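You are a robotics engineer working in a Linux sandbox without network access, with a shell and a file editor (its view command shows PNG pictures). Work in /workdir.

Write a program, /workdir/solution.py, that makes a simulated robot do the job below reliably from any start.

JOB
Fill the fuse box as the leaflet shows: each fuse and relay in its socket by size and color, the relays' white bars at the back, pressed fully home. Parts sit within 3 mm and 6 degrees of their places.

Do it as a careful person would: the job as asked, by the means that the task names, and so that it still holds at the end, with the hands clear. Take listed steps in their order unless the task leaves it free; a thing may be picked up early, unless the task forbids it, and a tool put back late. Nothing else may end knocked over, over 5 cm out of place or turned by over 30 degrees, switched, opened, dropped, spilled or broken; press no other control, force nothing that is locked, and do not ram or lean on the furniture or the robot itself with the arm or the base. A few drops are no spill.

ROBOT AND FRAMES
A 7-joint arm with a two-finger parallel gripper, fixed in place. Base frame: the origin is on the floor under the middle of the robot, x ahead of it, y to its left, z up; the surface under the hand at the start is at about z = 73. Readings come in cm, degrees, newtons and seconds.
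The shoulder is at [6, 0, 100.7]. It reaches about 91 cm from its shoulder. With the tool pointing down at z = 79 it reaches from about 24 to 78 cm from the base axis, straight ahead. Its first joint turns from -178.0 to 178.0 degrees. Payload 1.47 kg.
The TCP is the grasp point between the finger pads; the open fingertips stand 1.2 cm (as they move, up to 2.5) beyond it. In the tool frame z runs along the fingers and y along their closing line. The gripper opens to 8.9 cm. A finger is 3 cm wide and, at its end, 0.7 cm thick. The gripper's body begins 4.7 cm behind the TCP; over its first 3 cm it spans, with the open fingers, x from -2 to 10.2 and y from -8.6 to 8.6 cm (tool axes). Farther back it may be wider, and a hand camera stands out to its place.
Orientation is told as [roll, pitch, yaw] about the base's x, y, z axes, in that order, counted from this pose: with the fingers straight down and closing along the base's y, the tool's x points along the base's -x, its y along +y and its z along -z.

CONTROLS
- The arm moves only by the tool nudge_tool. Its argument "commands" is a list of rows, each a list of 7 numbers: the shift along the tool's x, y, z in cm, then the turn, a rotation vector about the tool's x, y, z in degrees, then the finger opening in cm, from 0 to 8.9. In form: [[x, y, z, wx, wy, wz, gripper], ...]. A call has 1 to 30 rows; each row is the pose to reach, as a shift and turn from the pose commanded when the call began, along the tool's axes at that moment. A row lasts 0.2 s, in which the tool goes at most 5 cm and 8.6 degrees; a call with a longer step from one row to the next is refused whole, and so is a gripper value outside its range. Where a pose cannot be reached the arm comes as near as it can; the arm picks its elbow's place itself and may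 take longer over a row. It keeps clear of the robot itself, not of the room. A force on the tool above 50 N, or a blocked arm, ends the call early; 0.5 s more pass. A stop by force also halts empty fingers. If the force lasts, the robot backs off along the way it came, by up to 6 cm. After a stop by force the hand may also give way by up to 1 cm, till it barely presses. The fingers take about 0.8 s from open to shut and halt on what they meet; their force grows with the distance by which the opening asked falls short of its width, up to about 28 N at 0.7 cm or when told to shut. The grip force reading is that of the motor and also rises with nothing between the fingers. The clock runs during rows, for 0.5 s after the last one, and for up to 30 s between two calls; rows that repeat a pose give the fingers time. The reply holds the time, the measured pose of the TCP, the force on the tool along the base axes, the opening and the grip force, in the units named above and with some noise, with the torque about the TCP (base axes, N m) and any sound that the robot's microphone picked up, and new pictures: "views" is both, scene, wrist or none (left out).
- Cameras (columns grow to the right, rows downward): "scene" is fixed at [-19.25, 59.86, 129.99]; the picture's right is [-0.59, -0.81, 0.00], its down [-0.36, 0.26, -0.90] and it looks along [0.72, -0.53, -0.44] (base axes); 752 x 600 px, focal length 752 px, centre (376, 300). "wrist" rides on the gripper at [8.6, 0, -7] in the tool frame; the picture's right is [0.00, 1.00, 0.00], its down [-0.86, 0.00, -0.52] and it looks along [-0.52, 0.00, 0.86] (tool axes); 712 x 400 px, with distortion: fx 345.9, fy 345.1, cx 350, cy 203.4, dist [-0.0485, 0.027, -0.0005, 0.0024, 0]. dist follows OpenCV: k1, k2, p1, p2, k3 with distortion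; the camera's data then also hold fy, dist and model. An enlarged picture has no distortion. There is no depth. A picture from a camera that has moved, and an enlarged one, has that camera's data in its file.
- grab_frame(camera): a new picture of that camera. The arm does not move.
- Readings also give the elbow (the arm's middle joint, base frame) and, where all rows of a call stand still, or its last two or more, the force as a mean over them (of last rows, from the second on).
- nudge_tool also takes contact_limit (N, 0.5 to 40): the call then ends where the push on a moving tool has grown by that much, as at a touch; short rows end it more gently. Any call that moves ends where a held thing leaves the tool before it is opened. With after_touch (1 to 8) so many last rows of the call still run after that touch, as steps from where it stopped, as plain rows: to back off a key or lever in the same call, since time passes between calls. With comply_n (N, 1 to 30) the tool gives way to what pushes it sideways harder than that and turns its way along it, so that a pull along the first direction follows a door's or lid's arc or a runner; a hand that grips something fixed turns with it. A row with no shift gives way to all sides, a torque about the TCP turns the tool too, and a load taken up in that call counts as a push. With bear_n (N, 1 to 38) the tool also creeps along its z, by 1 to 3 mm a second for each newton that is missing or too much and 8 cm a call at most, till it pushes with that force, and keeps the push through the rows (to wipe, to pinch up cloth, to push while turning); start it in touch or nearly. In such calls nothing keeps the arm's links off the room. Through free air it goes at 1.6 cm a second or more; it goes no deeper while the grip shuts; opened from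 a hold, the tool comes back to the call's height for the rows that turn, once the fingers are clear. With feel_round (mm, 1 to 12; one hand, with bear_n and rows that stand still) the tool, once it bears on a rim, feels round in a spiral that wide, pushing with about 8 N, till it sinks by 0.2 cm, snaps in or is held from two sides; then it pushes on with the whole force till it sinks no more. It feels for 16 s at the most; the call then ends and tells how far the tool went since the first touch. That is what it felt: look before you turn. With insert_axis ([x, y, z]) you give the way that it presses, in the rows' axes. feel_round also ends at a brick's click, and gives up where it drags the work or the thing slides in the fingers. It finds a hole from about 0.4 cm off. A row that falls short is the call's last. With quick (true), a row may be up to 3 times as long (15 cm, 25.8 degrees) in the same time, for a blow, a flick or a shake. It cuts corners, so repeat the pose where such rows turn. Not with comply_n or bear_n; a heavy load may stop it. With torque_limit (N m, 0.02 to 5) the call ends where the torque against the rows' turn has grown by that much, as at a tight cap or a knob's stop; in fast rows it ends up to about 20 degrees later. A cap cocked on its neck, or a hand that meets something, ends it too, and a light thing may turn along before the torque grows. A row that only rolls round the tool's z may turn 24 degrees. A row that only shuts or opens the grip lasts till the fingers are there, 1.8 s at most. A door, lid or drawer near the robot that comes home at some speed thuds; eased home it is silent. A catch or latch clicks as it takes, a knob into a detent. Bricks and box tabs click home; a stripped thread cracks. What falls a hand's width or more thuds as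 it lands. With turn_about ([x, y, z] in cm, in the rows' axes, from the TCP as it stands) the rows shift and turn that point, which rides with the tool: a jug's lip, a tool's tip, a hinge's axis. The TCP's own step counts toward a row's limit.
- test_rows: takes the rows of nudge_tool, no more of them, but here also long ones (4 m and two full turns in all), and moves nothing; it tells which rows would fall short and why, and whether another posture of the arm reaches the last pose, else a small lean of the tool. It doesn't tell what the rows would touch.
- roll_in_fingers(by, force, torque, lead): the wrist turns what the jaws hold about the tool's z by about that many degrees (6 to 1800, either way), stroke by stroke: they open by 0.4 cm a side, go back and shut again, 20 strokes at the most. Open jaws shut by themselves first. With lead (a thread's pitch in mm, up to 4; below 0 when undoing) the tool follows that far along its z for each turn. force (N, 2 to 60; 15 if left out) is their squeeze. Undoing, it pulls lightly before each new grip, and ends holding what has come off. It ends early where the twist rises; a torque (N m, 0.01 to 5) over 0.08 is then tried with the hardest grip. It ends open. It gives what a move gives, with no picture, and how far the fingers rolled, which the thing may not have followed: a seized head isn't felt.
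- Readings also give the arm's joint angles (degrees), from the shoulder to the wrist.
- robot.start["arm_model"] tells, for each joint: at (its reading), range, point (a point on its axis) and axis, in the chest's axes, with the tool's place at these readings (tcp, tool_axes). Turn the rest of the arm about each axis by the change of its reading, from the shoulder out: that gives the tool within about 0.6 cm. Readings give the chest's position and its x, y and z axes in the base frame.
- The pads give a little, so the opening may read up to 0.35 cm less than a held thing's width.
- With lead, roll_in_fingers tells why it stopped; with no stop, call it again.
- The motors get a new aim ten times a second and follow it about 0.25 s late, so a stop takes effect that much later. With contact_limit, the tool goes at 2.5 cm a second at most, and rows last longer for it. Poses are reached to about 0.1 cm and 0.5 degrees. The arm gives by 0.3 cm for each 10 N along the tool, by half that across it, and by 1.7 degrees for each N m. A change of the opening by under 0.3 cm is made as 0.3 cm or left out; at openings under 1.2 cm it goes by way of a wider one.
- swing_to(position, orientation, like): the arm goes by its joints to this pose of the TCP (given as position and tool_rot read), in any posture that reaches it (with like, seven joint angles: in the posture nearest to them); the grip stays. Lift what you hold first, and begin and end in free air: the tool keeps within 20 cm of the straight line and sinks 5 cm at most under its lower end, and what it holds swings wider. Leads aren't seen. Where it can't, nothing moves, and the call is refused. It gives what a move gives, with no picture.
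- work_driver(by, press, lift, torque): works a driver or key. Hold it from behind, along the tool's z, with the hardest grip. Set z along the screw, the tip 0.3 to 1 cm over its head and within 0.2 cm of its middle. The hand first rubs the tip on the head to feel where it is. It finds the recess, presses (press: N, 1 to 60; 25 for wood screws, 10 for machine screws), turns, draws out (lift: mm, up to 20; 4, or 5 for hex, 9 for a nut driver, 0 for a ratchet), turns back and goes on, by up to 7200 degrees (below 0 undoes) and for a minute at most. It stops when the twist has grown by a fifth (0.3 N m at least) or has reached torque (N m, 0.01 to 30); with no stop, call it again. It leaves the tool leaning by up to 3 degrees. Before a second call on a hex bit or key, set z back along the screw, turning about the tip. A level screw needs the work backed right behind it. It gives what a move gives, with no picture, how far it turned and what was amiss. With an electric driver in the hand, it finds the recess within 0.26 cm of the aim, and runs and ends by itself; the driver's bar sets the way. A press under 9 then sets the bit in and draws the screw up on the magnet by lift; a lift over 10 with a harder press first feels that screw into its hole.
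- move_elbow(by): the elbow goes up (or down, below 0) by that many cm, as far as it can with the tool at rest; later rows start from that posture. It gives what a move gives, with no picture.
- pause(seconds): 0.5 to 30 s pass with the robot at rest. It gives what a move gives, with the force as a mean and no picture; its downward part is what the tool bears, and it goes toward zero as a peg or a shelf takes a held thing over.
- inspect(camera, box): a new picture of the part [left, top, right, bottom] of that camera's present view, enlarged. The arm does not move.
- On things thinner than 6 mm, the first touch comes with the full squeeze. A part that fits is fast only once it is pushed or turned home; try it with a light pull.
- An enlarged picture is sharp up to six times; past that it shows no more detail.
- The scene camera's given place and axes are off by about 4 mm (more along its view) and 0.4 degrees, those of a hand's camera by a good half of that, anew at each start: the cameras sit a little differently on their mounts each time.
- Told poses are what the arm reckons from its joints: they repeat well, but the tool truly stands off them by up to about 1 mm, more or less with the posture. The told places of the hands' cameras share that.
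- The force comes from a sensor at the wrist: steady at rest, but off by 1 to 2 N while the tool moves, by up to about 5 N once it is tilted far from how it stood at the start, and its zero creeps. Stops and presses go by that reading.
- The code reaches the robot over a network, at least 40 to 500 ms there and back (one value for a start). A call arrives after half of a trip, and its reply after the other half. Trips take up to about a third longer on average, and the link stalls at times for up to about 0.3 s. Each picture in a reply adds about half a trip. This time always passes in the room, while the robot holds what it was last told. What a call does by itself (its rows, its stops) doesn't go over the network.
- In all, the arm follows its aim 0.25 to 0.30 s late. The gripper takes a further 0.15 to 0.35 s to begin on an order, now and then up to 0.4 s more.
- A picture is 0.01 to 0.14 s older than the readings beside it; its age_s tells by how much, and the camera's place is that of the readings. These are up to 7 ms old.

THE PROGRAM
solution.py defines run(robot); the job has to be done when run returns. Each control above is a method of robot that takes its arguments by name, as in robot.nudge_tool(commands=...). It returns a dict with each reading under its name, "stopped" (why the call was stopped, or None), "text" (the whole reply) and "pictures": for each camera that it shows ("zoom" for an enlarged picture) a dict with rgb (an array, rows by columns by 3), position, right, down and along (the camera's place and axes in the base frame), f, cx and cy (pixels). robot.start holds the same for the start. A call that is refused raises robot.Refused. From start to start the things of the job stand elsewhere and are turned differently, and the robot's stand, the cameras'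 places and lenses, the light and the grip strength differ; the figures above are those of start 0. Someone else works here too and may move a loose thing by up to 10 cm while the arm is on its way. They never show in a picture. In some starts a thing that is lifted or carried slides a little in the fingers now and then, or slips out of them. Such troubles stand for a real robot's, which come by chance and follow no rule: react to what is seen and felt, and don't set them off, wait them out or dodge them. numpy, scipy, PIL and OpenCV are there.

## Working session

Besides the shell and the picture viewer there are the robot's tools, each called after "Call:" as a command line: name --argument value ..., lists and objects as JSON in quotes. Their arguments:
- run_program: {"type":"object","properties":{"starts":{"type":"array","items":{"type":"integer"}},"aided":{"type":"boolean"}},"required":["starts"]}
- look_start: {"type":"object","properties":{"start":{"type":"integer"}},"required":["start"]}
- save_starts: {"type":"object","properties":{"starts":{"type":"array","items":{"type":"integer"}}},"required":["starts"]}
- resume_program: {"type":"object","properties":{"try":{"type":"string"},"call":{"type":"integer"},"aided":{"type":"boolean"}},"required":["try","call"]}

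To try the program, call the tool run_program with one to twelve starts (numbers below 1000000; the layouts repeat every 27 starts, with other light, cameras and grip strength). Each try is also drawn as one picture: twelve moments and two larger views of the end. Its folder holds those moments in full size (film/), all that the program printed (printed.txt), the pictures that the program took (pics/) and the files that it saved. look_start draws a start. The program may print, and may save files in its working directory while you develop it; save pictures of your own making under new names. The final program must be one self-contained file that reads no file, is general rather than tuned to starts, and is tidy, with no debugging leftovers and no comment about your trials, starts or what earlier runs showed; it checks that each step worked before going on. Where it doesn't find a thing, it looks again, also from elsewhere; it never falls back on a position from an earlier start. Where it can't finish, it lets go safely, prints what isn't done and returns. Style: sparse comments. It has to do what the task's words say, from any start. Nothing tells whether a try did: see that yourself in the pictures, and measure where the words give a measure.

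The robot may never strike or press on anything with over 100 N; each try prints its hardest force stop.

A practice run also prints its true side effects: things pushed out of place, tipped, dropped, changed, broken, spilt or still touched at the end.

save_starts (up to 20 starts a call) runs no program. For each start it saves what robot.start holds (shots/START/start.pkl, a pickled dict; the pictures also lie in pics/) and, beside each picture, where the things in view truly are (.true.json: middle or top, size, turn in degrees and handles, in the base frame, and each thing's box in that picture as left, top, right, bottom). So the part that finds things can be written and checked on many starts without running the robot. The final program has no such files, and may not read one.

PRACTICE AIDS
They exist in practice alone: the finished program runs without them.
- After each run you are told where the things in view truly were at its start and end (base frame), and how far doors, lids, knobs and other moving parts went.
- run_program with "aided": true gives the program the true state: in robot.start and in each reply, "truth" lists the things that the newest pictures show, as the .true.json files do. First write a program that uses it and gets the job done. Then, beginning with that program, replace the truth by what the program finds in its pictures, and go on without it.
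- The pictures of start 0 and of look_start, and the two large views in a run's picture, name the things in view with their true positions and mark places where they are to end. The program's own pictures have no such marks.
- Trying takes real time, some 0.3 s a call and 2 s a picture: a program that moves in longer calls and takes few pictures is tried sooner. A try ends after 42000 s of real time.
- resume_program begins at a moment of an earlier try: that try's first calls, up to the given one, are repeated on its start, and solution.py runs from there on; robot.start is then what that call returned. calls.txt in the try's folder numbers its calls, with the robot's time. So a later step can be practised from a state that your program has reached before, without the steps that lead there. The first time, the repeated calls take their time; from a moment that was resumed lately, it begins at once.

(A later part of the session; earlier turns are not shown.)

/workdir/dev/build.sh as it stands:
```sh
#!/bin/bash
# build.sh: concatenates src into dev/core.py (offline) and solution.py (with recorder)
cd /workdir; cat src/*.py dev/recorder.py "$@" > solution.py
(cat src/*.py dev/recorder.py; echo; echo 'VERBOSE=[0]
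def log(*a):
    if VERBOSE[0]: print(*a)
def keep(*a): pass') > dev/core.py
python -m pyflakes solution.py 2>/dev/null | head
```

```bash
cd /workdir; cat src/i_job.py
```

```text
# ---------------------------------------------------------------- the job

HALF_IN = 0.45  # how far a part stands out of its socket before it is pressed
HEAVY = 1.7  # a load on the tool that no part alone can be, in newtons
DEAREST = 11  # the cost of a grasp beyond which the part is first laid ready


class Job:
    def __init__(self, robot):
        self.hand, self.scene = Hand(robot), None
        self.setbacks = (Trouble, robot.Refused, ValueError, IndexError, cv2.error)
        self.home, self.surveys = self.hand.T, 0
        self.failed = []  # the tool's poses that did not work for the socket at hand

    # ---- looking

    def sight_box(self, point):
        self.hand.look_at(point, Z - 0.3 * X, 42, (0,))
        found = find_box(self.hand.picture(), point[2])  #DEV
        log('sight', found[0], found[1][:3, 3])  #DEV
        return found  #DEV
        return find_box(self.hand.picture(), point[2])

    def locate_box(self):
        hand = self.hand
        hand.grip(0)
        for x, y in itertools.product((64, 48), (0, 25, -25)):
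            box = self.sight_box(np.array([x, y, TABLE_GUESS + BOX_HEIGHT]))[1]
            score, box = self.sight_box(np.clip(box[:3, 3], (40, -40, 0), (72, 40, 99)))
            if score > 0.33:
                break
        else:
            raise Trouble("the fuse box was not found")
        hand.scene = self.scene = Scene(box)
        self.locate_leaflet()
        views = []
        for aside, x, y, roll in ((-13, 0.2, 0, 0), (0, 0.5, 0, 0), (13, 0.2, 0, 0), (0, 0, 1, 90),
                                  (0, -0.7, 0, 0), (0, 0, -1, -90)):
            hand.look_at(apply(box, aside * Y), np.array([x, y, 1]), 24 if aside else 20, [roll])
            views.append(hand.picture())
        for reach in (0.8, 0.3):
            box, hand.lens = calibrate(views, box, hand.lens, reach)
        log('box', box[:3, 3], yaw_of(box), hand.lens)  #DEV
        hand.scene = self.scene = Scene(box, self.scene.leaflet)

    def locate_leaflet(self):
        hand, scene = self.hand, self.scene
        guess, views = scene.box @ pose(position=(22, 0, -BOX_HEIGHT)), []
        for y in (-8, 8, 25, -25):
            hand.look_at(apply(guess, (0, y, 5)), np.array([-0.7, y / 40, 1]), 40, (0, 180))
            views.append(hand.picture())
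            if len(views) > 1:
                score, scene.leaflet = find_leaflet(views, guess, (14, 35, 35))
                log('leaflet', score, scene.leaflet[:3, 3], yaw_of(scene.leaflet))  #DEV
                if score > 1.0:
                    return
        raise Trouble("the leaflet was not found")

    def survey(self, known=()):
        """Looks over the whole table, from other places each time, and finds every loose part.
        The known parts are taken on trust where something still shows at their places."""
        hand, scene, views = self.hand, self.scene, []
        hand.grip(0)
        if self.surveys:
            self.locate_leaflet()
        aside = 4 * turn(Z, 137 * self.surveys) @ X * (self.surveys > 0)
        self.surveys += 1
        for x, tilt, way in ((14, -0.35, 1), (-3, -0.1, -1), (-22, 0, 1)):
            for y in (-40, -15, 15, 40)[::way]:
                with suppress(Trouble):
                    hand.look_at(apply(scene.box, (x, y, -BOX_HEIGHT)) + aside, Z + tilt * X, 32, (0, 180))
                    views.append(hand.picture())
        if len(views) < 4:
            raise Trouble("the table could not be looked over")
        scene.leaflet = find_leaflet(views, scene.leaflet, (1.5, 1.5, 3))[1]
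        scene.find_table(views)
        scene.find_trays(views)
        scene.parts, tried = [], []
        spots = scene.spots(views, 0.12)
        scene.parts = [part for part in known
                       if scene.has_room(part) and any(norm((spot - part.middle)[:2]) < 1.3 for spot in spots)]
        log(' survey', hand.robot.n, len(known), len(scene.parts), len(spots), [T[:2, 3] for T in scene.trays])  #DEV
        self.search(lambda: scene.spots(views, 0.12), tried)
        if scene.missing():
            spots = scene.box_spots(self.box_views())
            self.search(lambda: spots, [])
        self.search(lambda: scene.spots(views, 0.04), tried)

    def search(self, candidates, tried):
        """Examines the likeliest spots, neighbours together, until no part is missing."""
        scene = self.scene
        while scene.missing() and len(tried) < 50:
            spots = [spot for spot in candidates() if all(norm(spot - other) > 1 for other in tried)]
            spots = spots[:len(scene.missing())]
            if not spots:
                return
            tried += spots
            while spots:
                spots.sort(key=lambda spot: norm(spot - self.hand.position))
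                group = [spot for spot in spots if norm(spot - spots[0]) < 13]
                spots = [spot for spot in spots if norm(spot - group[0]) >= 13]
                with suppress(Trouble):
                    self.examine(group)

    def box_views(self):
        return [self.hand.picture() for _ in self.hand.go_round(self.scene.box[:3, 3], reach=25)]

    def examine(self, spots):
        """Takes close-ups of the spots from several sides and notes the parts that they show."""
        hand, scene, views, found = self.hand, self.scene, [[] for _ in spots], []
        for _ in hand.go_round(np.mean(spots, 0), reach=22 if len(spots) == 1 else 27):
            camera = hand.camera_at(hand.T)
            for spot, own in zip(spots, views):
                if camera.shows(spot, 30) and not hidden(camera.eye, spot[None], grown(camera.fingers, 0.6))[0]:
                    own.append(hand.close_up(spot, 4.0))
        for spot, own in zip(spots, views):
            part = scene.identify(own, spot, len(spots) == 1) if len(own) >= min(len(spots), 2) else None
            if part and (len(spots) == 1 or part.share > CLEAR and bar_seen(own, part) >= 0.5 * part.kind.keyed):
                scene.parts.append(part)
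                found.append(part)
            elif len(spots) > 1:
                found += self.examine([spot])
        return found

    def held_pose(self):
        """Measures how the part sits in the fingers."""
        hand, part = self.hand, self.hand.held
        views = [hand.close_up(apply(hand.T @ part.T, Z * 0.7), 3.4)]
        fit = fit_part(views, part.kind, hand.T @ part.T, [], FINE, (0.1, 2))
        first = fit  #DEV
        if fit.share < 0.84:
            fit = best_slid(views, part, hand.T, fit)
        log('   held', (inv(hand.T @ part.T) @ fit.T)[:3, 3], Rotation.from_matrix((inv(hand.T @ part.T) @ fit.T)[:3, :3]).as_rotvec(degrees=True), round(fit.share, 2), round(fit.length, 1), 'SLID %.2f' % first.share if fit is not first else '')  #DEV
        keep('held', views, fit, hand.T @ part.T)  #DEV
        if fit.share > 0.45:
            part.T = inv(hand.T) @ fit.T

    def box_error(self):
        """How far the box seems to stand from its known place, in the arm's present posture."""
        hand, scene = self.hand, self.scene
        view = hand.picture()
        parts = [solid for part in scene.filled.values() for solid in part.solids[:1]]
        parts += placed(hand.T, hand.held.solids)
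        places, pixels = sight_sockets(view, scene.box, [s for s in SOCKETS if s not in scene.filled], 0.3, parts)
        points = apply(scene.box, places)

        def misfit(shift):
            return np.r_[view.misses(points + shift, pixels), 0.15 * shift]

        shift = least_squares(misfit, np.zeros(3), loss="soft_l1", f_scale=0.02).x
        log('   box error', shift, len(places), np.abs(misfit(shift)).mean().round(3))  #DEV
        return shift

    # ---- handling

    def plan(self, part, goals, but=None, **options):
        return plan_transfer(self.hand.chain, part, goals, self.scene.obstacles(but or part), self.failed, **options)

    def entries(self, socket):
        seat = self.scene.seat(socket)
        return [seat @ flat_pose(0, 0, HALF_IN, yaw) for yaw in ((0,) if socket.kind.keyed else (0, 180))]

    def pick(self, plan):
        hand, scene, part = self.hand, self.scene, plan.part
        goal = part.T @ plan.grasp
        log(' pick', self.hand.robot.n, part.colour, part.kind.name, part.middle, 'cost %.1f width %.1f open %.1f skew %d lean %.0f -> %.0f' % (plan.cost, plan.width, plan.opening, plan.skew, lean(goal), lean(plan.goal @ plan.grasp)))  #DEV
        hover = hand.above(goal, plan.opening)
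        self.failed.append(goal)
        hand.travel(hover)
        unladen = hand.force[2]
        hand.grip(plan.opening)
        scene.parts.remove(part)
        views = [hand.close_up(part.middle, 3.5)]
        fit = fit_part(views, part.kind, part.T, scene.blockers(part.middle), (0.2, *FINE), (0.1, 2))
        log('   hover', fit.middle - part.middle, angle_between(fit.T, part.T).round(1), round(fit.share, 2), round(fit.length, 1))  #DEV
        keep('hover', views, fit, part.T)  #DEV
        if fit.length < 2:
            fit = part
        elif fit.share < 0.45 or norm(fit.middle - part.middle) > 0.3:
            raise Trouble("the part is no longer where it was")
        goal = shifted(goal, (fit.middle - part.middle) * (1, 1, 0))
        hand.line(goal, step=0.5, settle=1, contact_limit=6)
        if norm(hand.position - goal[:3, 3]) > 0.35:
            log('   stop', hand.position - goal[:3, 3], hand.force)  #DEV
            raise Trouble("the hand met something on its way down")
        hand.settle(goal, Z * 2.4, 0.08)
        hand.grip(0)
        log('   gap', hand.gap, hand.force)  #DEV
        if not plan.width - 0.35 < hand.gap < (plan.opening - 0.3 if plan.skew else plan.width + 0.2):
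            hand.grip(plan.opening)
            raise Trouble("the fingers did not close on the part")
        self.failed.pop()
        hand.held = replace(part, T=inv(hand.T) @ shifted(part.T, fit.middle - part.middle))
        hand.held.T = squared(hand.held)
        if not self.lift(unladen):
            hand.let_go()
            hand.rise()
            self.pry(part)
            raise Trouble("the part was wedged in its tray")
        hand.line(hover, step=1.0)
        hand.check_hold()

    def lift(self, unladen):
        """Lifts a part a little, and lowers it again if something heavy hangs on it."""
        hand, start = self.hand, self.hand.T
        hand.shift(1.6 * way_up(start), step=0.6, settle=1)
        log('   load', round(unladen - hand.force[2], 1))  #DEV
        if unladen - hand.force[2] > HEAVY:
            hand.rest()
        free = unladen - hand.force[2] <= HEAVY
        if not free:
            hand.line(start, step=0.4, contact_limit=10)
        return free

    def pry(self, part):
        """Levers a wedged part out of its tray, stroke by stroke, over one fingertip."""
        hand, scene = self.hand, self.scene
        trays = near(part.middle, scene.surfaces[2:], 2)
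        if not trays or part.T[2, 2] < 0.9:
            raise Trouble("the part is caught")
        tool, width, side = plan_pry(hand.chain, part, trays[0], scene.obstacles(part), self.failed)
        log(' pry', hand.robot.n, part.middle, width, side)  #DEV
        self.failed.append(tool)
        hand.travel(hand.above(tool, width + 1))
        unladen = hand.force[2]
        hand.grip(width + 1)
        for _ in range(20):
            hand.line(tool, step=0.3, contact_limit=5)
            if norm(hand.position - tool[:3, 3]) > 0.4:
                break
            hand.grip(0)
            if abs(hand.gap - width) > 0.4:
                break
            hand.tilt(side * STROKE, (0, side * (width / 2 + 0.7), fingertip(width)), contact_limit=20)
            log('   stroke', hand.position - tool[:3, 3], hand.force, hand.robot.last.get('torque'), hand.gap, hand.stopped)  #DEV
            hand.tilt(-side * angle_between(hand.T, tool), Z * fingertip(width), contact_limit=20)
            if self.lift(unladen):
                hand.held = replace(part, T=inv(tool) @ shifted(part.T, 0.6 * Z))
                return hand.check_hold()
            hand.grip(width + 0.6)
        hand.grip(width + 1)
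        raise Trouble("the part could not be levered out of its tray")

    def put_down(self, goal):
        hand = self.hand
        hand.travel(hand.above(goal @ inv(hand.held.T), hand.gap))
        self.held_pose()
        hand.line(shifted(goal, -0.05 * Z) @ inv(hand.held.T), step=0.4, contact_limit=5)
        hand.check_hold()
        part = hand.let_go()
        self.find_again(part)

    def find_again(self, part):
        """Withdraws from a part that has been moved, and sees how it lies now."""
        self.scene.parts.append(part)
        self.hand.rise()
        self.hand.grip(0)
        self.scene.parts.remove(part)
        if not self.examine([part.middle]):
            raise Trouble("the part is not where it was put")

    def drag(self, part):
        """Slides a part into the open under the shut fingertips."""
        hand = self.hand
        tool, slide = plan_drag(hand.chain, part, self.scene.obstacles(part))
        log(' drag', hand.robot.n, part.middle, slide)  #DEV
        hand.grip(0)
        hand.travel(hand.above(tool, 0))
        hand.line(shifted(tool, -0.5 * Z), step=0.25, contact_limit=6)
        log('   on it', hand.position - tool[:3, 3], hand.force)  #DEV
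        hand.shift(-0.12 * Z)
        log('   on it', hand.position - tool[:3, 3], hand.force)  #DEV
        hand.shift(slide, step=0.4, contact_limit=14)
        log('   dragged', hand.position - tool[:3, 3], hand.force)  #DEV
        self.scene.parts.remove(part)
        self.find_again(replace(part, T=shifted(part.T, (hand.position - tool[:3, 3]) * (1, 1, 0))))

    def clearings(self, part):
        """The ways to put a part down in the open, the handiest first."""
        for goals in self.scene.free_poses(part):
            while plan := self.plan(part, goals):
                yield plan
                goals = [goal for goal in goals if goal is not plan.goal]

    def lay_ready(self, part, socket):
        """Moves a part to a free place, turned so that it can be taken to its socket."""
        scene, fallback = self.scene, None
        for plan in self.clearings(part):
            fallback = fallback or plan
            onward = self.plan(replace(part, T=plan.goal), self.entries(socket), part, margin=0.8)
            if onward and onward.cost < DEAREST - 0.5:
                break
        else:
            plan = fallback
        if not plan or plan.cost > 9:
            plan = self.plan(part, scene.carried_poses(part), skews=range(-45, 46, 15)) or plan
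        if not plan:
            return self.drag(part)
        self.pick(plan)
        self.put_down(plan.goal)

    def insert(self, socket, entry):
        """Puts the held part's blades into the socket and lets go."""
        hand, scene, tips = self.hand, self.scene, -Z * socket.kind.pin

        def tool_at(height):
            return shifted(entry, error + Z * (height + socket.kind.pin - HALF_IN)) @ inv(hand.held.T)

        def depth():
            return scene.box[2, 3] - apply(hand.T @ hand.held.T, tips)[2]

        def tell(what):  #DEV
            E = inv(shifted(scene.seat(socket), error)) @ hand.T @ hand.held.T  #DEV
            log('   ' + what, hand.robot.n, apply(E, tips), Rotation.from_matrix(entry[:3, :3].T @ (hand.T @ hand.held.T)[:3, :3]).as_rotvec(degrees=True), hand.force, hand.stopped, hand.heard)  #DEV

        error = np.zeros(3)
        hand.travel(hand.above(tool_at(0), hand.gap))
        error = self.box_error()
        for _ in range(3):
            self.held_pose()
            tool = entry @ inv(hand.held.T)
            if clearance(tool[None], hand_solids(hand.gap, hand.gap), scene.obstacles())[0] < -0.15:
                raise Trouble("the part has slid in the fingers")
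            hand.line(tool_at(0.3), step=0.5, settle=1, contact_limit=8)
            hand.check_hold()
            self.held_pose()
            hand.settle(tool_at(0.2), apply(hand.held.T, tips), 0.035)
            tell('over')  #DEV
            hand.shift(-Z * (0.2 + socket.kind.pin - HALF_IN), step=0.12, contact_limit=5)
            hand.check_hold()
            tell('down')  #DEV
            if depth() < 0.35:
                hand.rows(np.zeros((3, 6)), bear_n=10, feel_round=3, insert_axis=(-hand.T[2, :3]).tolist())
                hand.check_hold()
                tell('felt')  #DEV
            if depth() > 0.35:
                scene.filled[socket] = replace(hand.let_go(), T=entry)
                return hand.rise()
            hand.shift(1.5 * Z, step=0.5)
            hand.check_hold()
        self.failed.append(tool_at(0))
        raise Trouble("the blades did not find the socket")

    def press(self, socket):
        """Presses a part home with the shut fingertips, and feels how high it stands."""
        hand, scene, part = self.hand, self.scene, self.scene.filled[socket]

        def proud():
            return hand.position[2] - tool[2, 3]

        hand.grip(0)
        top = Z * (socket.kind.size[2] + fingertip(0))
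        tools = scene.seat(socket) @ pose(turn(Z, (0, 90, 180, 270)) @ turn(Y, 180), top)
        costs = hand.choices(tools)[1] + crowding(tools, hand.solids(), scene.obstacles(part), 90)
        tool = tools[(costs + (0, 1, 0, 1)).argmin()]
        hand.travel(shifted(tool, 3 * Z))
        hand.line(shifted(tool, 1.4 * Z), settle=1)
        hand.settle(shifted(tool, 1.4 * Z), Z * 2.4, 0.08)
        hand.line(shifted(tool, -0.6 * Z), step=0.25, contact_limit=5)
        log('   touch', hand.position - tool[:3, 3], hand.force)  #DEV
        for force in (14, 22, 30, 38, 38) if -0.25 < proud() < 0.95 else ():
            hand.rows(np.zeros((8, 6)), bear_n=force, comply_n=3)
            log('   press', hand.robot.n, hand.position - tool[:3, 3], hand.force, hand.heard, hand.stopped)  #DEV
            if force > 20 and proud() < 0.06:
                break
        home = abs(proud()) < 0.25
        hand.shift(3.5 * Z, step=1.0)
        if not home:
            del scene.filled[socket]
            raise Trouble("the part did not go home")
        part.T = pose(part.T[:3, :3], scene.seat(socket)[:3, 3])

    def free_hand(self):
        """Lays down what the hand holds, in the open if it can get there, and withdraws."""
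        hand = self.hand
        with suppress(*self.setbacks):
            hand.rise()
            if hand.held:
                spot = next(self.scene.free_spots(None))
                R = turn(Z, bearing(spot) - bearing(hand.position)) @ (hand.T @ hand.held.T)[:3, :3]
                self.put_down(resting(hand.held.kind, R, spot))
        with suppress(*self.setbacks):
            if hand.held:
                hand.shift(Z * (self.scene.table - hand.position[2]), step=0.5, contact_limit=6)
                hand.let_go()
            hand.shift(5 * way_up(hand.T))

    # ---- the steps

    def fill(self, socket):
        for _ in range(5):
            parts = [part for part in self.scene.parts if socket.takes(part)]
            parts = [part for part in parts if self.scene.on_box(part)] or parts
            if not parts:
                raise Trouble("no such part was found")
            plans = [plan for part in parts if (plan := self.plan(part, self.entries(socket)))]
            plan = min(plans, key=lambda plan: plan.cost, default=None)
            if plan and plan.cost < DEAREST:
                self.pick(plan)
                self.insert(socket, plan.goal)
                return self.press(socket)
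            self.lay_ready(parts[-1], socket)
        raise Trouble("the part could not be turned the right way")

    def attempt(self, step, socket):
        """Does a step; after a setback, frees the hand and looks everything over again."""
        log('SOCKET', socket, 'call', self.hand.robot.n, 'time', clock())  #DEV
        state(self)  #DEV
        try:
            step(socket)
        except self.setbacks as trouble:
            print(f"{socket}: {trouble}")
            log('TROUBLE', self.hand.robot.n, trouble, trace(trouble))  #DEV
            self.free_hand()
            with suppress(*self.setbacks):
                self.survey([part for part in self.scene.parts if part.share > CLEAR and not socket.takes(part)])

    def doubtful(self):
        """The filled sockets whose parts don't show at their seats."""
        scene, views = self.scene, self.box_views()
        for socket, part in list(scene.filled.items()):
            seated = pose(part.T[:3, :3], scene.seat(socket)[:3, 3])
            fit = fit_part(views, part.kind, seated, scene.blockers(part.middle, part), ROUGH, (0.3, 2))
            log('  check', socket, fit.T[:3, 3] - seated[:3, 3], angle_between(fit.T, seated).round(1), round(fit.share, 2), round(fit.length))  #DEV
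            if fit.share < 0.5 or norm(fit.T[:3, 3] - seated[:3, 3]) > 0.25 or part.T[2, 3] > seated[2, 3] + 0.1:
                yield socket

    def work(self):
        for _ in range(3):
            with suppress(*self.setbacks):
                self.locate_box()
                self.survey()
                if self.scene.missing():
                    self.survey(self.scene.parts)
                break
        else:
            raise Trouble("the fuse box, its leaflet and the table could not be made out")
        for tries in (7, 3, 2):
            for socket in SOCKETS:
                self.failed = []
                for _ in range(tries):
                    if socket not in self.scene.filled:
                        self.attempt(self.fill, socket)
            for socket in self.doubtful():
                self.attempt(self.press, socket)
            if len(self.scene.filled) == len(SOCKETS):
                return


def run(robot):
    robot = Rec(robot)  #DEV
    job = Job(robot)
    try:
        job.work()
    except job.setbacks as trouble:
        print(f"Stopped: {trouble}")
    job.free_hand()
    with suppress(*job.setbacks):
        job.hand.travel(job.home)
    empty = [str(socket) for socket in SOCKETS if not job.scene or socket not in job.scene.filled]
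    print("Not done: " + ", ".join(empty) if empty else "Every socket is filled.")
```

```bash
cd /workdir; dev/build.sh; wc -l solution.py; cat dev/lg.sh; cat src/c_arm.py
```

```text
1911 solution.py
#!/bin/bash
sed -E 's/stopped in row [0-9]+: the force on the tool changed.*as f[^ ]*( [^ ]+)*/TOUCH/; s/stopped in row [0-9]+: it sank and bears again.*measured one/SANK/; s/stopped in row [0-9]+: the force on the tool passed its limit at ([0-9]+) N.*/LIMIT \1/; s/ +/ /g; s/ it found no way there; nothing moved//' /workdir/runs/$1/log.txt | cut -c1-${2:-150}
# ---------------------------------------------------------------- the arm

class Trouble(Exception):
    """A step did not work."""


class Chain:
    """The arm's kinematics, for many postures at a time."""

    def __init__(self, start):
        model, chest = start["arm_model"], np.array(start["chest position"])
        self.zero, self.range = np.radians(model["at"]), np.radians(model["range"])
        self.points, self.axes = np.array(model["point"]) + chest, unit(np.array(model["axis"]))
        rotation = Rotation.from_matrix(np.transpose(model["tool_axes"])).as_matrix()
        self.tool = pose(rotation, model["tcp"] + chest)

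    def forward(self, q):
        """The tool's poses, and each joint's point and axis."""
        T, points, axes = np.tile(np.eye(4), (len(q), 1, 1)), [], []
        for point, axis, angle in zip(self.points, self.axes, (q - self.zero).T):
            points.append(T[:, :3, :3] @ point + T[:, :3, 3])
            axes.append(T[:, :3, :3] @ axis)
            R = turn(axis, np.degrees(angle))
            T = T @ pose(R, point - R @ point)
        return T @ self.tool, np.stack(points, 1), np.stack(axes, 1)

    def solve(self, goals, q, rounds=30):
        """Postures near q that reach the goals, with the elbow up and the joints off their ends."""
        low = self.range[:, 0] + np.radians([15, 10, 15, 20, 18, 30, 20])
        high = self.range[:, 1] - np.radians([15, 10, 15, 15, 18, 30, 20])
        swivel = np.diag([0, 0, 1e-4, 0, 0, 0, 0])
        q = np.array(np.broadcast_to(q, (len(goals), 7)))
        for _ in range(rounds):
            T, points, axes = self.forward(q)
            twist = Rotation.from_matrix(goals[:, :3, :3] @ T[:, :3, :3].swapaxes(1, 2)).as_rotvec()
            error = np.c_[(goals[:, :3, 3] - T[:, :3, 3]) / 25, twist]
            J = np.concatenate([np.cross(axes, T[:, None, :3, 3] - points) / 25, axes], 2)
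            over = np.clip(q, low, high) - q
            damping = 2e-4 + 0.05 * norm(error)[:, None] + 0.3 * (over != 0)
            A = J @ J.swapaxes(1, 2) + swivel + damping[:, None] * np.eye(7)
            b = J @ error[..., None] + (0.3 * over - q @ swivel)[..., None]
            step = np.linalg.solve(A, b)[..., 0]
            q += step / np.maximum(1, np.abs(step).max(1, keepdims=True) / 0.5)
        return q, norm(error) < 0.008

    def postures(self, goals):
        """Several postures for each goal, with a cost that is infinite where one falls short."""
        wrists = np.array([(0, 1, -2.1), (0, 1, 0), (0, 1, 2.1), (2, -0.8, -1.6), (2, -0.8, 1.6),
                           (-2, -0.8, -1.6), (-2, -0.8, 1.6)])
        many = np.repeat(goals, len(wrists), 0)
        away = many[:, :3, 3] - 22 * many[:, :3, 2] - self.points[0]
        q = np.zeros((len(many), 7))
        q[:, 0], q[:, 1], q[:, 3] = np.arctan2(away[:, 1], away[:, 0]), 0.4, 1.7
        q[:, 4:] = np.tile(wrists, (len(goals), 1))
        q, reached = self.solve(many, q)
        a = np.degrees(q)
        easy = np.clip(a, (-80, -35, 0, 45, -80, -45, -125), (80, 85, 0, 148, 80, 120, 125))
        cost = np.abs(a - easy) @ (1 / np.array([15, 15, 40, 15, 50, 20, 40]))
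        reached &= (a[:, 3] < 158) & (a[:, 5] > -68)
        return q.reshape(len(goals), -1, 7), np.where(reached, cost, np.inf).reshape(len(goals), -1)

    def strain(self, goals):
        """The cost of the best posture for each goal; goals that are nearly alike are solved once."""
        rough = np.round(goals / (0.01, 0.01, 0.01, 0.5)).reshape(-1, 16)
        _, firsts, same = np.unique(rough, axis=0, return_index=True, return_inverse=True)
        return self.postures(goals.reshape(-1, 4, 4)[firsts])[1].min(1)[same].reshape(goals.shape[:-2])

    def bow(self, a, b):
        """How far a swing between two postures takes the hand off the straight way; height counts double."""
        T = self.forward(np.linspace(a, b, 3))[0]
        straight = pose(Rotation.from_matrix(T[::2, :3, :3]).mean().as_matrix(), T[::2, :3, 3].mean(0))
        points = [(0, 0, 3), (9, 0, -7), (0, 5, -7), (0, -5, -7)]
        return norm((apply(T[1], points) - apply(straight, points)) * (1, 1, 2)).max()

    def links(self, q):
        """Points along the forearm and the wrist."""
        T, points, axes = self.forward(q)
        elbow, wrist = points[:, 3], points[:, 5]
        flange = T[:, :3, 3] - 24.7 * T[:, :3, 2]
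        share = np.linspace(0, 1, 9)[:, None, None]
        return np.concatenate([elbow + share * (wrist - elbow), wrist - share * 20 * axes[:, 4],
                               wrist + share[::4] * (flange - wrist)]).swapaxes(0, 1)


def fingertip(gap):
    """How far the fingertips stand beyond the TCP."""
    return np.sqrt(5.5 ** 2 - (gap / 2 - 0.9) ** 2) - 3.0


def finger_solids(gap):
    tip, y = fingertip(gap), gap / 2
    shapes = (((-1.5, y, tip - 4.1), (1.5, y + 0.7, tip)),
              ((-0.8, y + 0.7, tip - 4.1), (0.8, y + 1.35, tip - 0.8)),
              ((-1.55, y + 0.2, tip - 7.2), (1.55, y + 1.7, tip - 3.9)),
              ((-0.9, y + 1.7, tip - 7.2), (0.9, y + 3.0, tip - 4.8)),
              ((-0.9, y + 3.0, tip - 9.0), (0.9, y + 4.3, tip - 6.0)))
    return [block(np.multiply(low, (1, side, 1)), np.multiply(high, (1, side, 1)))
            for low, high in shapes for side in (-1, 1)]


def skin(solids, spacing):
    """Points all over the solids' faces."""
    points = []
    for T, half in solids:
        inside = grid(*[np.linspace(-1, 1, int(np.ceil(2 * h / spacing)) + 1) for h in half])
        points.append(apply(T, inside[np.abs(inside).max(1) == 1] * half))
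    return np.concatenate(points)


CAMERA = pose(turn(Y, -31), (8.6, 0, -7))
PALM = grown([block((-2.2, -5.2, -8), (2.2, 5.2, -4.7)), block((-5.8, -1.6, -12), (-3.6, 1.6, -8)),
              block((-1.2, -1.3, -2.5), (1.2, 1.3, 0.1), CAMERA), block((-7.5, -0.5, -2), (0, 0.5, -1), CAMERA),
              block((-3.2, -5.2, -15), (3.2, 5.2, -8)), block((-3.6, -3.6, -28), (3.6, 3.6, -15))], 0.4)


class Arm:
    """The robot's controls in terms of poses."""

    def __init__(self, robot):
        self.robot, self.chain = robot, Chain(robot.start)
        self.read(robot.start)
        self.opening = min(self.gap, 8.9)
        self.lens = np.zeros(6)
        self.frame = robot.grab_frame(camera="wrist")["pictures"]["wrist"]
        self.mount = inv(self.T) @ View(self.frame).T

    def read(self, reply):
        rotation = Rotation.from_euler("xyz", reply["tool_rot"], degrees=True).as_matrix()
        self.T = pose(rotation @ np.diag([-1, 1, -1]), reply["position"])
        self.q, self.gap = np.radians(reply["joint angles"]), reply["finger_gap"]
        self.force, self.stopped = np.array(reply["wrist_force"]), reply["stopped"]
        self.heard = str(reply.get("heard") or "")  #DEV

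    @property
    def position(self):
        return self.T[:3, 3]

    def rows(self, rows, **options):
        commands = [[float(v) for v in (*row, self.opening)] for row in rows]
        self.read(self.robot.nudge_tool(commands=commands, **options))

    def line(self, goal, step=3.0, settle=0, **options):
        change = inv(self.T) @ goal
        row = np.r_[change[:3, 3], Rotation.from_matrix(change[:3, :3]).as_rotvec(degrees=True)]
        count = int(np.clip(np.ceil(max(norm(row[:3]) / step, norm(row[3:]) / 7)), 1, 30 - settle))
        self.rows([row * min(1, (i + 1) / count) for i in range(count + settle)], **options)

    def shift(self, by, **options):
        self.line(shifted(self.T, by), **options)

    def tilt(self, degrees, pivot, **options):
        """Turns the tool about its x axis, through a point of its frame."""
        steps = [(0, 0, 0, angle, 0, 0) for angle in np.linspace(0, degrees, 13)[1:]]
        self.rows(steps, turn_about=[float(v) for v in pivot], **options)

    def swing(self, goal, q):
        angles = Rotation.from_matrix(goal[:3, :3] @ np.diag([-1, 1, -1])).as_euler("xyz", degrees=True)
        try:
            self.read(self.robot.swing_to(position=goal[:3, 3].tolist(), orientation=angles.tolist(),
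                                          like=np.degrees(q).tolist()))
        except self.robot.Refused:
            return False
        return True

    def grip(self, opening):
        if opening != self.opening:
            self.opening = opening
            self.rows(np.zeros((3, 6)))

    def rest(self):
        self.read(self.robot.pause(seconds=0.5))

    def camera_at(self, T):
        """The wrist camera as it would stand with the tool at T."""
        C = T @ self.mount
        told = dict(self.frame, right=C[:3, 0], down=C[:3, 1], along=C[:3, 2], position=C[:3, 3])
        return View(told, self.lens, placed(T, finger_solids(self.gap)))

    def picture(self):
        told = self.robot.grab_frame(camera="wrist")["pictures"]["wrist"]
        return View(told, self.lens, placed(self.T, finger_solids(self.gap)))

    def close_up(self, point, radius):
        camera = self.camera_at(self.T)
        size = camera.size
        share = np.clip(2 * radius * camera.f[0] / camera.depth(point) / size[1], 1 / 6, 1)
        half = size * share / 2
        middle = np.clip(camera.project(point), half, size - half)
        box = [int(round(v)) for v in (*(middle - half), *(middle + half))]
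        told = self.robot.inspect(camera="wrist", box=box)["pictures"]["zoom"]
        return View(told, self.lens, camera.fingers)
```

Call:
run_program --starts '[168,170,173,186,180,163,176,184]' --aided true

```text
start 168: the program ran to its end; ended at 3497 s after 2064 calls; force stops 1, the hardest at 50 N; side effects: none; picture: runs/031_start168/film.png
truly, at the start (base frame, cm): black large relay middle [44.9, -38.6, 74.4], turned 51.0 degrees; grey large relay middle [54.3, -39.3, 74.4], turned 171.0 degrees; grey large relay middle [58.5, 33.5, 75.5], turned 180.0 degrees; black large relay middle [64.1, 27.7, 75.5], turned 180.0 degrees; blue small relay middle [77.5, -19.4, 73.8], turned 126.0 degrees; black small relay middle [40.0, 20.7, 73.8], turned -66.0 degrees; blue small relay middle [72.4, -36.1, 73.8], turned -139.0 degrees; black small relay middle [64.1, 33.5, 75.5], turned 90.0 degrees; pink cartridge fuse middle [64.0, -29.5, 75.3], turned 4.0 degrees; green cartridge fuse middle [70.6, 43.8, 73.6], turned 146.0 degrees; red cartridge fuse middle [45.9, 36.0, 73.6], turned -50.0 degrees; pink cartridge fuse middle [58.5, 39.3, 75.3], turned 90.0 degrees; green cartridge fuse middle [58.8, 21.3, 73.6], turned -105.0 degrees; orange maxi fuse middle [44.6, -30.6, 73.4], turned -40.0 degrees; yellow maxi fuse middle [59.6, -10.8, 73.4], turned 73.0 degrees; blue maxi fuse middle [40.8, 29.3, 73.4], turned -143.0 degrees
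truly, at the end (base frame, cm): black large relay middle [65.7, -2.8, 78.0], turned -180.0 degrees; grey large relay middle [65.7, 2.4, 78.0], turned 179.0 degrees; grey large relay middle [65.7, 7.6, 78.0], turned 180.0 degrees; black large relay middle [65.7, 12.8, 78.0], turned -180.0 degrees; blue small relay middle [61.5, 2.4, 78.0], turned -180.0 degrees; black small relay middle [61.5, -2.8, 78.0], turned 180.0 degrees; blue small relay middle [61.5, 12.8, 78.0], turned -180.0 degrees; black small relay middle [61.5, 7.6, 78.0], turned -180.0 degrees; pink cartridge fuse middle [57.7, 3.3, 77.8], turned 0.0 degrees; green cartridge fuse middle [57.7, 10.1, 77.8], turned 179.0 degrees; red cartridge fuse middle [57.7, 6.7, 77.8], turned -180.0 degrees; pink cartridge fuse middle [57.7, 13.5, 77.8], turned 1.0 degrees; yellow cartridge fuse middle [57.7, -0.1, 77.7], turned -180.0 degrees; green cartridge fuse middle [57.7, -3.5, 77.8], turned -180.0 degrees; orange maxi fuse middle [53.5, 13.5, 77.7], turned 0.0 degrees; yellow maxi fuse middle [53.5, -3.5, 77.7], turned 180.0 degrees
small relay 1 (blue): the fingers did not close on the part
small relay 3 (blue): the way is not clear
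small relay 3 (blue): no clear way leads there
small relay 3 (blue): no clear way leads there
cartridge fuse 5 (yellow): the fingers did not close on the part
cartridge fuse 5 (yellow): the fingers did not close on the part
maxi fuse 6 (yellow): the fingers did not close on the part
Every socket is filled.

start 170: the program ran to its end; ended at 6891 s after 3724 calls; force stops 5, the hardest at 68 N; side effects: none; picture: runs/031_start170/film.png
truly, at the start (base frame, cm): black large relay middle [47.9, -43.8, 74.4], turned 6.0 degrees; grey large relay middle [62.2, -43.6, 74.4], turned -60.0 degrees; grey large relay middle [58.5, 28.5, 75.5], turned 180.0 degrees; black large relay middle [75.6, 22.2, 74.4], turned -29.0 degrees; blue small relay middle [64.1, -22.7, 75.5], turned 180.0 degrees; black small relay middle [40.4, 25.8, 73.8], turned 122.0 degrees; blue small relay middle [64.1, -34.3, 75.5], turned -90.0 degrees; black small relay middle [69.8, 28.1, 73.8], turned -10.0 degrees; pink cartridge fuse middle [77.4, -30.2, 73.6], turned 113.0 degrees; green cartridge fuse middle [64.1, 34.3, 75.3], turned 90.0 degrees; red cartridge fuse middle [42.5, 34.5, 73.6], turned 7.0 degrees; pink cartridge fuse middle [58.5, 34.3, 75.3], turned 90.0 degrees; yellow cartridge fuse middle [39.2, 5.4, 73.6], turned -146.0 degrees; green cartridge fuse middle [62.2, 15.7, 73.6], turned 17.0 degrees; orange maxi fuse middle [35.4, -24.5, 73.4], turned 42.0 degrees; yellow maxi fuse middle [58.5, -22.7, 75.3], turned -90.0 degrees
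truly, at the end (base frame, cm): black large relay middle [65.7, -7.8, 78.0], turned 180.0 degrees; grey large relay middle [65.7, -2.6, 78.0], turned 180.0 degrees; grey large relay middle [65.7, 2.6, 78.0], turned -179.0 degrees; black large relay middle [65.7, 7.8, 78.0], turned 180.0 degrees; blue small relay middle [61.5, -2.6, 77.9], turned -180.0 degrees; black small relay middle [61.5, -7.8, 78.0], turned 180.0 degrees; blue small relay middle [61.5, 7.8, 78.0], turned 179.0 degrees; black small relay middle [61.5, 2.6, 78.0], turned -180.0 degrees; pink cartridge fuse middle [57.7, 8.5, 77.8], turned -1.0 degrees; green cartridge fuse middle [57.7, 5.1, 77.8], turned 180.0 degrees; red cartridge fuse middle [57.7, 1.7, 77.8], turned 178.0 degrees; pink cartridge fuse middle [57.7, -1.7, 77.8], turned 179.0 degrees; yellow cartridge fuse middle [57.7, -5.1, 77.8], turned 179.0 degrees; green cartridge fuse middle [57.7, -8.5, 77.8], turned 180.0 degrees; orange maxi fuse middle [53.5, -5.1, 77.7], turned 180.0 degrees; yellow maxi fuse middle [53.5, 5.1, 77.7], turned 180.0 degrees
cartridge fuse 3 (red): the part is no longer where it was
cartridge fuse 5 (yellow): the part is no longer where it was
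maxi fuse 3 (blue): the fingers did not close on the part
maxi fuse 3 (blue): the fingers did not close on the part
maxi fuse 3 (blue): the fingers did not close on the part
maxi fuse 3 (blue): the fingers did not close on the part
maxi fuse 3 (blue): the fingers did not close on the part
maxi fuse 3 (blue): the fingers did not close on the part
maxi fuse 3 (blue): the hand met something on its way down
maxi fuse 3 (blue): the hand met something on its way down
maxi fuse 3 (blue): the part could not be turned the right way
maxi fuse 3 (blue): the part could not be turned the right way
maxi fuse 3 (blue): the part could not be turned the right way
maxi fuse 3 (blue): the part could not be turned the right way
Not done: maxi fuse 3 (blue)

start 173: the program ran to its end; ended at 3271 s after 1808 calls; force stops 3, the hardest at 50 N; side effects: none; picture: runs/031_start173/film.png
truly, at the start (base frame, cm): black large relay middle [43.4, -24.7, 74.4], turned 111.0 degrees; grey large relay middle [63.5, -34.3, 75.5], turned 90.0 degrees; grey large relay middle [55.9, 29.2, 75.5], turned -176.0 degrees; black large relay middle [68.6, 13.5, 74.9], turned 92.0 degrees; blue small relay middle [85.0, -18.7, 73.8], turned -80.0 degrees; black small relay middle [50.1, 31.7, 75.5], turned 94.0 degrees; blue small relay middle [85.3, -24.7, 73.8], turned -161.0 degrees; black small relay middle [72.1, 20.5, 73.8], turned -127.0 degrees; pink cartridge fuse middle [79.2, -21.7, 73.6], turned 177.0 degrees; green cartridge fuse middle [75.0, 31.9, 73.6], turned 137.0 degrees; red cartridge fuse middle [51.1, 41.0, 73.6], turned 77.0 degrees; pink cartridge fuse middle [55.4, 35.0, 75.3], turned 94.0 degrees; yellow cartridge fuse middle [61.6, 13.3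, 74.1], turned -73.0 degrees; green cartridge fuse middle [56.3, 23.4, 75.3], turned -86.0 degrees; orange maxi fuse middle [57.9, -31.4, 75.3], turned -90.0 degrees; yellow maxi fuse middle [65.7, -15.1, 73.7], turned -72.0 degrees
truly, at the end (base frame, cm): black large relay middle [70.7, 7.8, 78.0], turned 180.0 degrees; grey large relay middle [70.7, 2.6, 78.0], turned 180.0 degrees; grey large relay middle [70.7, -2.6, 78.0], turned 180.0 degrees; black large relay middle [70.7, -7.8, 78.0], turned -180.0 degrees; blue small relay middle [66.5, 7.8, 78.0], turned 180.0 degrees; black small relay middle [66.5, 2.6, 78.0], turned 180.0 degrees; blue small relay middle [66.5, -2.6, 78.0], turned 180.0 degrees; black small relay middle [66.5, -7.8, 78.0], turned 180.0 degrees; pink cartridge fuse middle [62.7, -1.7, 77.8], turned -180.0 degrees; green cartridge fuse middle [62.7, -8.5, 77.8], turned -179.0 degrees; red cartridge fuse middle [62.7, 1.7, 77.8], turned 0.0 degrees; pink cartridge fuse middle [62.7, 8.5, 77.8], turned 180.0 degrees; yellow cartridge fuse middle [62.7, -5.1, 77.8], turned 179.0 degrees; green cartridge fuse middle [62.7, 5.1, 77.8], turned 0.0 degrees; orange maxi fuse middle [58.5, 8.5, 77.7], turned 180.0 degrees; yellow maxi fuse middle [58.5, 5.1, 77.7], turned 180.0 degrees
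large relay 4 (black): the part slipped out of the fingers
cartridge fuse 3 (red): the part slipped out of the fingers
cartridge fuse 3 (red): the part slipped out of the fingers
maxi fuse 4 (green): the part was wedged in its tray
maxi fuse 6 (yellow): the part slipped out of the fingers
Every socket is filled.

start 186: the program ran to its end; ended at 2846 s after 1432 calls; force stops 1, the hardest at 50 N; side effects: none; picture: runs/031_start186/film.png
truly, at the start (base frame, cm): black large relay middle [45.7, -41.9, 74.4], turned -124.0 degrees; grey large relay middle [74.1, -47.1, 74.4], turned -92.0 degrees; grey large relay middle [63.5, 28.5, 75.5], turned 180.0 degrees; black large relay middle [78.7, 25.6, 74.4], turned -144.0 degrees; blue small relay middle [70.8, -20.2, 73.8], turned -110.0 degrees; black small relay middle [46.8, 20.9, 73.8], turned -166.0 degrees; blue small relay middle [74.8, -36.0, 73.8], turned 15.0 degrees; black small relay middle [77.0, 33.3, 73.8], turned 146.0 degrees; pink cartridge fuse middle [80.8, -29.0, 73.6], turned 76.0 degrees; green cartridge fuse middle [69.1, 34.3, 75.3], turned 90.0 degrees; red cartridge fuse middle [49.1, 37.7, 73.6], turned -167.0 degrees; pink cartridge fuse middle [63.5, 34.3, 75.3], turned 90.0 degrees; yellow cartridge fuse middle [57.9, 19.8, 75.3], turned -90.0 degrees; green cartridge fuse middle [65.5, 15.8, 73.6], turned -54.0 degrees; orange maxi fuse middle [50.6, -34.7, 75.4], turned 86.0 degrees; yellow maxi fuse middle [58.6, -21.9, 75.3], turned -94.0 degrees
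truly, at the end (base frame, cm): black large relay middle [70.7, 7.8, 78.0], turned 180.0 degrees; grey large relay middle [70.7, -2.6, 78.0], turned -180.0 degrees; grey large relay middle [70.7, 2.6, 78.0], turned -180.0 degrees; black large relay middle [70.7, -7.8, 78.0], turned -180.0 degrees; blue small relay middle [66.5, -2.6, 78.0], turned -180.0 degrees; black small relay middle [66.5, 2.6, 78.0], turned 180.0 degrees; blue small relay middle [66.5, 7.8, 78.0], turned -179.0 degrees; black small relay middle [66.5, -7.8, 78.0], turned -180.0 degrees; pink cartridge fuse middle [62.7, -1.7, 77.8], turned 180.0 degrees; green cartridge fuse middle [62.7, 5.1, 77.8], turned -180.0 degrees; red cartridge fuse middle [62.7, 1.7, 77.8], turned -179.0 degrees; pink cartridge fuse middle [62.7, 8.5, 77.8], turned -180.0 degrees; yellow cartridge fuse middle [62.7, -5.1, 77.8], turned 0.0 degrees; green cartridge fuse middle [62.7, -8.5, 77.8], turned -179.0 degrees; orange maxi fuse middle [58.5, -5.1, 77.7], turned 180.0 degrees; yellow maxi fuse middle [58.5, -8.5, 77.7], turned 180.0 degrees
maxi fuse 1 (orange): the part could not be levered out of its tray
Every socket is filled.

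start 180: the program ran to its end; ended at 6878 s after 4094 calls; force stops 2, the hardest at 50 N; side effects: none; picture: runs/031_start180/film.png
truly, at the start (base frame, cm): black large relay middle [62.1, -42.0, 75.5], turned -179.0 degrees; grey large relay middle [67.7, -39.0, 75.5], turned 91.0 degrees; grey large relay middle [68.5, 28.5, 75.5], turned 180.0 degrees; black large relay middle [90.0, 17.7, 74.4], turned -95.0 degrees; blue small relay middle [76.4, -17.7, 73.8], turned 42.0 degrees; black small relay middle [60.5, 28.2, 75.6], turned 0.0 degrees; blue small relay middle [82.3, -31.3, 73.8], turned 157.0 degrees; black small relay middle [83.0, 30.7, 73.8], turned -111.0 degrees; pink cartridge fuse middle [84.6, -17.0, 73.6], turned -48.0 degrees; green cartridge fuse middle [80.6, 36.5, 73.6], turned 111.0 degrees; red cartridge fuse middle [49.0, 25.1, 73.6], turned 111.0 degrees; pink cartridge fuse middle [65.6, 47.1, 73.6], turned 79.0 degrees; yellow cartridge fuse middle [56.6, 14.2, 73.6], turned 132.0 degrees; green cartridge fuse middle [68.5, 22.7, 75.3], turned -90.0 degrees; orange maxi fuse middle [62.1, -36.2, 75.3], turned -89.0 degrees; yellow maxi fuse middle [66.6, -20.3, 73.4], turned -179.0 degrees
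truly, at the end (base frame, cm): black large relay middle [75.7, 7.8, 78.0], turned 180.0 degrees; grey large relay middle [75.7, -2.6, 78.0], turned 180.0 degrees; grey large relay middle [75.7, 2.5, 78.0], turned 180.0 degrees; black large relay middle [75.7, -7.8, 78.0], turned -180.0 degrees; blue small relay middle [71.5, -2.6, 78.0], turned -179.0 degrees; black small relay middle [58.4, 22.0, 76.6], turned 10.0 degrees; blue small relay middle [71.5, 7.8, 78.0], turned -180.0 degrees; black small relay middle [71.5, -7.8, 78.0], turned 180.0 degrees; pink cartridge fuse middle [67.7, 8.5, 77.8], turned -2.0 degrees; green cartridge fuse middle [67.7, 5.1, 77.8], turned 180.0 degrees; red cartridge fuse middle [67.7, 1.7, 77.7], turned 0.0 degrees; pink cartridge fuse middle [67.7, -1.7, 77.7], turned -180.0 degrees; yellow cartridge fuse middle [67.7, -5.1, 77.8], turned 179.0 degrees; green cartridge fuse middle [67.7, -8.5, 77.8], turned -180.0 degrees; orange maxi fuse middle [63.5, 8.5, 77.7], turned 180.0 degrees; yellow maxi fuse middle [63.5, 5.1, 77.7], turned 180.0 degrees
small relay 2 (black): the part was wedged in its tray
small relay 2 (black): the part is caught
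small relay 2 (black): the part is caught
small relay 2 (black): the part is caught
small relay 2 (black): the part is caught
small relay 2 (black): the part is caught
small relay 2 (black): the part is caught
small relay 3 (blue): the part slipped out of the fingers
small relay 4 (black): the part is caught
small relay 4 (black): the part is caught
small relay 4 (black): the part is caught
small relay 4 (black): the part is caught
small relay 4 (black): the part is caught
small relay 4 (black): the part is caught
cartridge fuse 2 (green): the part slipped out of the fingers
cartridge fuse 2 (green): the part is no longer where it was
cartridge fuse 3 (red): the part slipped out of the fingers
cartridge fuse 6 (green): the part did not go home
maxi fuse 2 (yellow): the part slipped out of the fingers
maxi fuse 3 (blue): the part is no longer where it was
maxi fuse 5 (orange): the part slipped out of the fingers
small relay 2 (black): the part is caught
small relay 2 (black): the part is caught
small relay 2 (black): the part is caught
small relay 2 (black): the part is caught
small relay 2 (black): the part slipped out of the fingers
Not done: small relay 2 (black)

start 163: the program ran to its end; ended at 2426 s after 1392 calls; force stops 2, the hardest at 50 N; side effects: none; picture: runs/031_start163/film.png
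truly, at the start (base frame, cm): black large relay middle [44.9, -37.3, 74.4], turned -169.0 degrees; grey large relay middle [67.5, -42.9, 74.4], turned 140.0 degrees; grey large relay middle [63.5, 28.5, 75.5], turned -180.0 degrees; black large relay middle [73.8, 15.9, 74.4], turned -174.0 degrees; blue small relay middle [69.1, -22.7, 75.5], turned 180.0 degrees; black small relay middle [57.9, 31.4, 75.5], turned 90.0 degrees; blue small relay middle [69.1, -34.3, 75.5], turned -90.0 degrees; black small relay middle [86.1, 25.0, 73.8], turned 61.0 degrees; pink cartridge fuse middle [75.1, -27.7, 73.6], turned -33.0 degrees; green cartridge fuse middle [82.5, 31.8, 73.6], turned -146.0 degrees; red cartridge fuse middle [57.9, 37.2, 75.3], turned -90.0 degrees; pink cartridge fuse middle [63.5, 34.3, 75.3], turned 90.0 degrees; yellow cartridge fuse middle [43.7, 17.8, 73.6], turned 84.0 degrees; green cartridge fuse middle [51.8, 4.5, 73.6], turned -40.0 degrees; orange maxi fuse middle [46.9, -30.8, 73.4], turned -77.0 degrees; yellow maxi fuse middle [63.5, -22.7, 75.3], turned -90.0 degrees
truly, at the end (base frame, cm): black large relay middle [70.7, 7.8, 78.0], turned 180.0 degrees; grey large relay middle [70.7, -2.6, 78.0], turned -180.0 degrees; grey large relay middle [70.7, 2.6, 78.0], turned 180.0 degrees; black large relay middle [70.7, -7.8, 78.0], turned -179.0 degrees; blue small relay middle [66.5, 7.8, 78.0], turned 179.0 degrees; black small relay middle [66.5, 2.6, 78.0], turned -180.0 degrees; blue small relay middle [66.5, -2.6, 78.0], turned 179.0 degrees; black small relay middle [66.5, -7.8, 78.0], turned 180.0 degrees; pink cartridge fuse middle [62.7, -1.7, 77.8], turned 180.0 degrees; green cartridge fuse middle [62.7, -8.5,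 77.8], turned -179.0 degrees; red cartridge fuse middle [62.7, 1.7, 77.8], turned -180.0 degrees; pink cartridge fuse middle [62.7, 8.5, 77.8], turned -180.0 degrees; yellow cartridge fuse middle [62.7, -5.1, 77.8], turned -180.0 degrees; green cartridge fuse middle [62.7, 5.1, 77.8], turned -180.0 degrees; orange maxi fuse middle [58.5, -5.1, 77.7], turned -180.0 degrees; yellow maxi fuse middle [58.5, 5.1, 77.7], turned -180.0 degrees
large relay 4 (black): the part slipped out of the fingers
large relay 4 (black): the part slipped out of the fingers
Every socket is filled.

start 176: the program ran to its end; ended at 2743 s after 1529 calls; force stops 3, the hardest at 50 N; side effects: none; picture: runs/031_start176/film.png
truly, at the start (base frame, cm): black large relay middle [62.9, -47.2, 75.5], turned 180.0 degrees; grey large relay middle [68.5, -44.3, 75.5], turned 90.0 degrees; grey large relay middle [68.5, 18.5, 75.5], turned 180.0 degrees; black large relay middle [74.1, 12.7, 75.5], turned 180.0 degrees; blue small relay middle [80.0, -25.2, 73.8], turned 91.0 degrees; black small relay middle [51.6, 13.9, 73.8], turned -9.0 degrees; blue small relay middle [80.1, -41.5, 73.8], turned 132.0 degrees; black small relay middle [80.8, 21.0, 73.8], turned 5.0 degrees; pink cartridge fuse middle [74.1, -38.5, 75.3], turned 180.0 degrees; green cartridge fuse middle [80.3, 29.1, 73.6], turned -13.0 degrees; red cartridge fuse middle [58.9, 35.7, 73.6], turned 53.0 degrees; pink cartridge fuse middle [71.0, 32.9, 73.6], turned -145.0 degrees; yellow cartridge fuse middle [46.8, -2.1, 73.6], turned -17.0 degrees; green cartridge fuse middle [68.5, 12.7, 75.3], turned -90.0 degrees; orange maxi fuse middle [62.9, -41.4, 75.3], turned -90.0 degrees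; yellow maxi fuse middle [65.5, -22.9, 73.9], turned 90.0 degrees
truly, at the end (base frame, cm): black large relay middle [75.7, -17.8, 78.0], turned -180.0 degrees; grey large relay middle [75.7, -12.6, 78.0], turned 180.0 degrees; grey large relay middle [75.7, -7.4, 78.0], turned -180.0 degrees; black large relay middle [75.7, -2.2, 78.0], turned -180.0 degrees; blue small relay middle [71.5, -2.2, 78.0], turned 179.0 degrees; black small relay middle [71.5, -7.4, 78.0], turned 180.0 degrees; blue small relay middle [71.5, -12.6, 78.0], turned -180.0 degrees; black small relay middle [71.5, -17.8, 77.9], turned 180.0 degrees; pink cartridge fuse middle [67.7, -1.5, 77.8], turned 180.0 degrees; green cartridge fuse middle [67.7, -18.5, 77.8], turned 180.0 degrees; red cartridge fuse middle [67.7, -8.3, 77.8], turned 180.0 degrees; pink cartridge fuse middle [67.7, -11.7, 77.8], turned 180.0 degrees; yellow cartridge fuse middle [67.7, -15.1, 77.7], turned 180.0 degrees; green cartridge fuse middle [67.7, -4.9, 77.8], turned 0.0 degrees; orange maxi fuse middle [63.5, -1.5, 77.7], turned 0.0 degrees; yellow maxi fuse middle [63.5, -4.9, 77.7], turned 180.0 degrees
maxi fuse 2 (yellow): the fingers did not close on the part
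maxi fuse 2 (yellow): the fingers did not close on the part
maxi fuse 5 (orange): the part slipped out of the fingers
maxi fuse 6 (yellow): the part slipped out of the fingers
Every socket is filled.

start 184: the program ran to its end; ended at 2120 s after 1231 calls; force stops 2, the hardest at 50 N; side effects: none; picture: runs/031_start184/film.png
truly, at the start (base frame, cm): black large relay middle [46.1, -40.4, 74.4], turned 106.0 degrees; grey large relay middle [77.6, -36.8, 74.4], turned -163.0 degrees; grey large relay middle [60.5, 32.1, 75.5], turned -179.0 degrees; black large relay middle [74.1, 20.0, 74.4], turned -49.0 degrees; blue small relay middle [64.6, -20.9, 75.5], turned -171.0 degrees; black small relay middle [54.8, 34.9, 75.5], turned 91.0 degrees; blue small relay middle [86.0, -29.6, 73.8], turned -165.0 degrees; black small relay middle [73.3, 33.1, 73.8], turned 104.0 degrees; pink cartridge fuse middle [74.6, -27.2, 73.6], turned 113.0 degrees; green cartridge fuse middle [65.9, 38.0, 75.3], turned 91.0 degrees; red cartridge fuse middle [51.6, 43.4, 73.6], turned -39.0 degrees; pink cartridge fuse middle [60.3, 37.9, 75.3], turned 91.0 degrees; yellow cartridge fuse middle [42.4, 12.7, 73.6], turned 59.0 degrees; green cartridge fuse middle [60.6, 26.3, 75.3], turned -89.0 degrees; orange maxi fuse middle [50.6, -31.7, 73.4], turned 92.0 degrees; yellow maxi fuse middle [59.0, -21.7, 75.3], turned -81.0 degrees
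truly, at the end (base frame, cm): black large relay middle [70.7, -7.8, 78.0], turned 180.0 degrees; grey large relay middle [70.7, -2.6, 78.0], turned -180.0 degrees; grey large relay middle [70.7, 2.6, 78.0], turned 180.0 degrees; black large relay middle [70.7, 7.8, 78.0], turned 180.0 degrees; blue small relay middle [66.5, 7.8, 78.0], turned 179.0 degrees; black small relay middle [66.5, 2.6, 78.0], turned 180.0 degrees; blue small relay middle [66.5, -2.6, 78.0], turned 180.0 degrees; black small relay middle [66.5, -7.8, 78.0], turned 180.0 degrees; pink cartridge fuse middle [62.7, -1.7, 77.8], turned -179.0 degrees; green cartridge fuse middle [62.7, -8.5, 77.8], turned 180.0 degrees; red cartridge fuse middle [62.7, 1.7, 77.8], turned 179.0 degrees; pink cartridge fuse middle [62.7, 8.5, 77.8], turned -180.0 degrees; yellow cartridge fuse middle [62.7, -5.1, 77.8], turned 179.0 degrees; green cartridge fuse middle [62.7, 5.1, 77.7], turned -1.0 degrees; orange maxi fuse middle [58.5, -5.1, 77.7], turned 0.0 degrees; yellow maxi fuse middle [58.5, -8.5, 77.7], turned 180.0 degrees
Every socket is filled.
```

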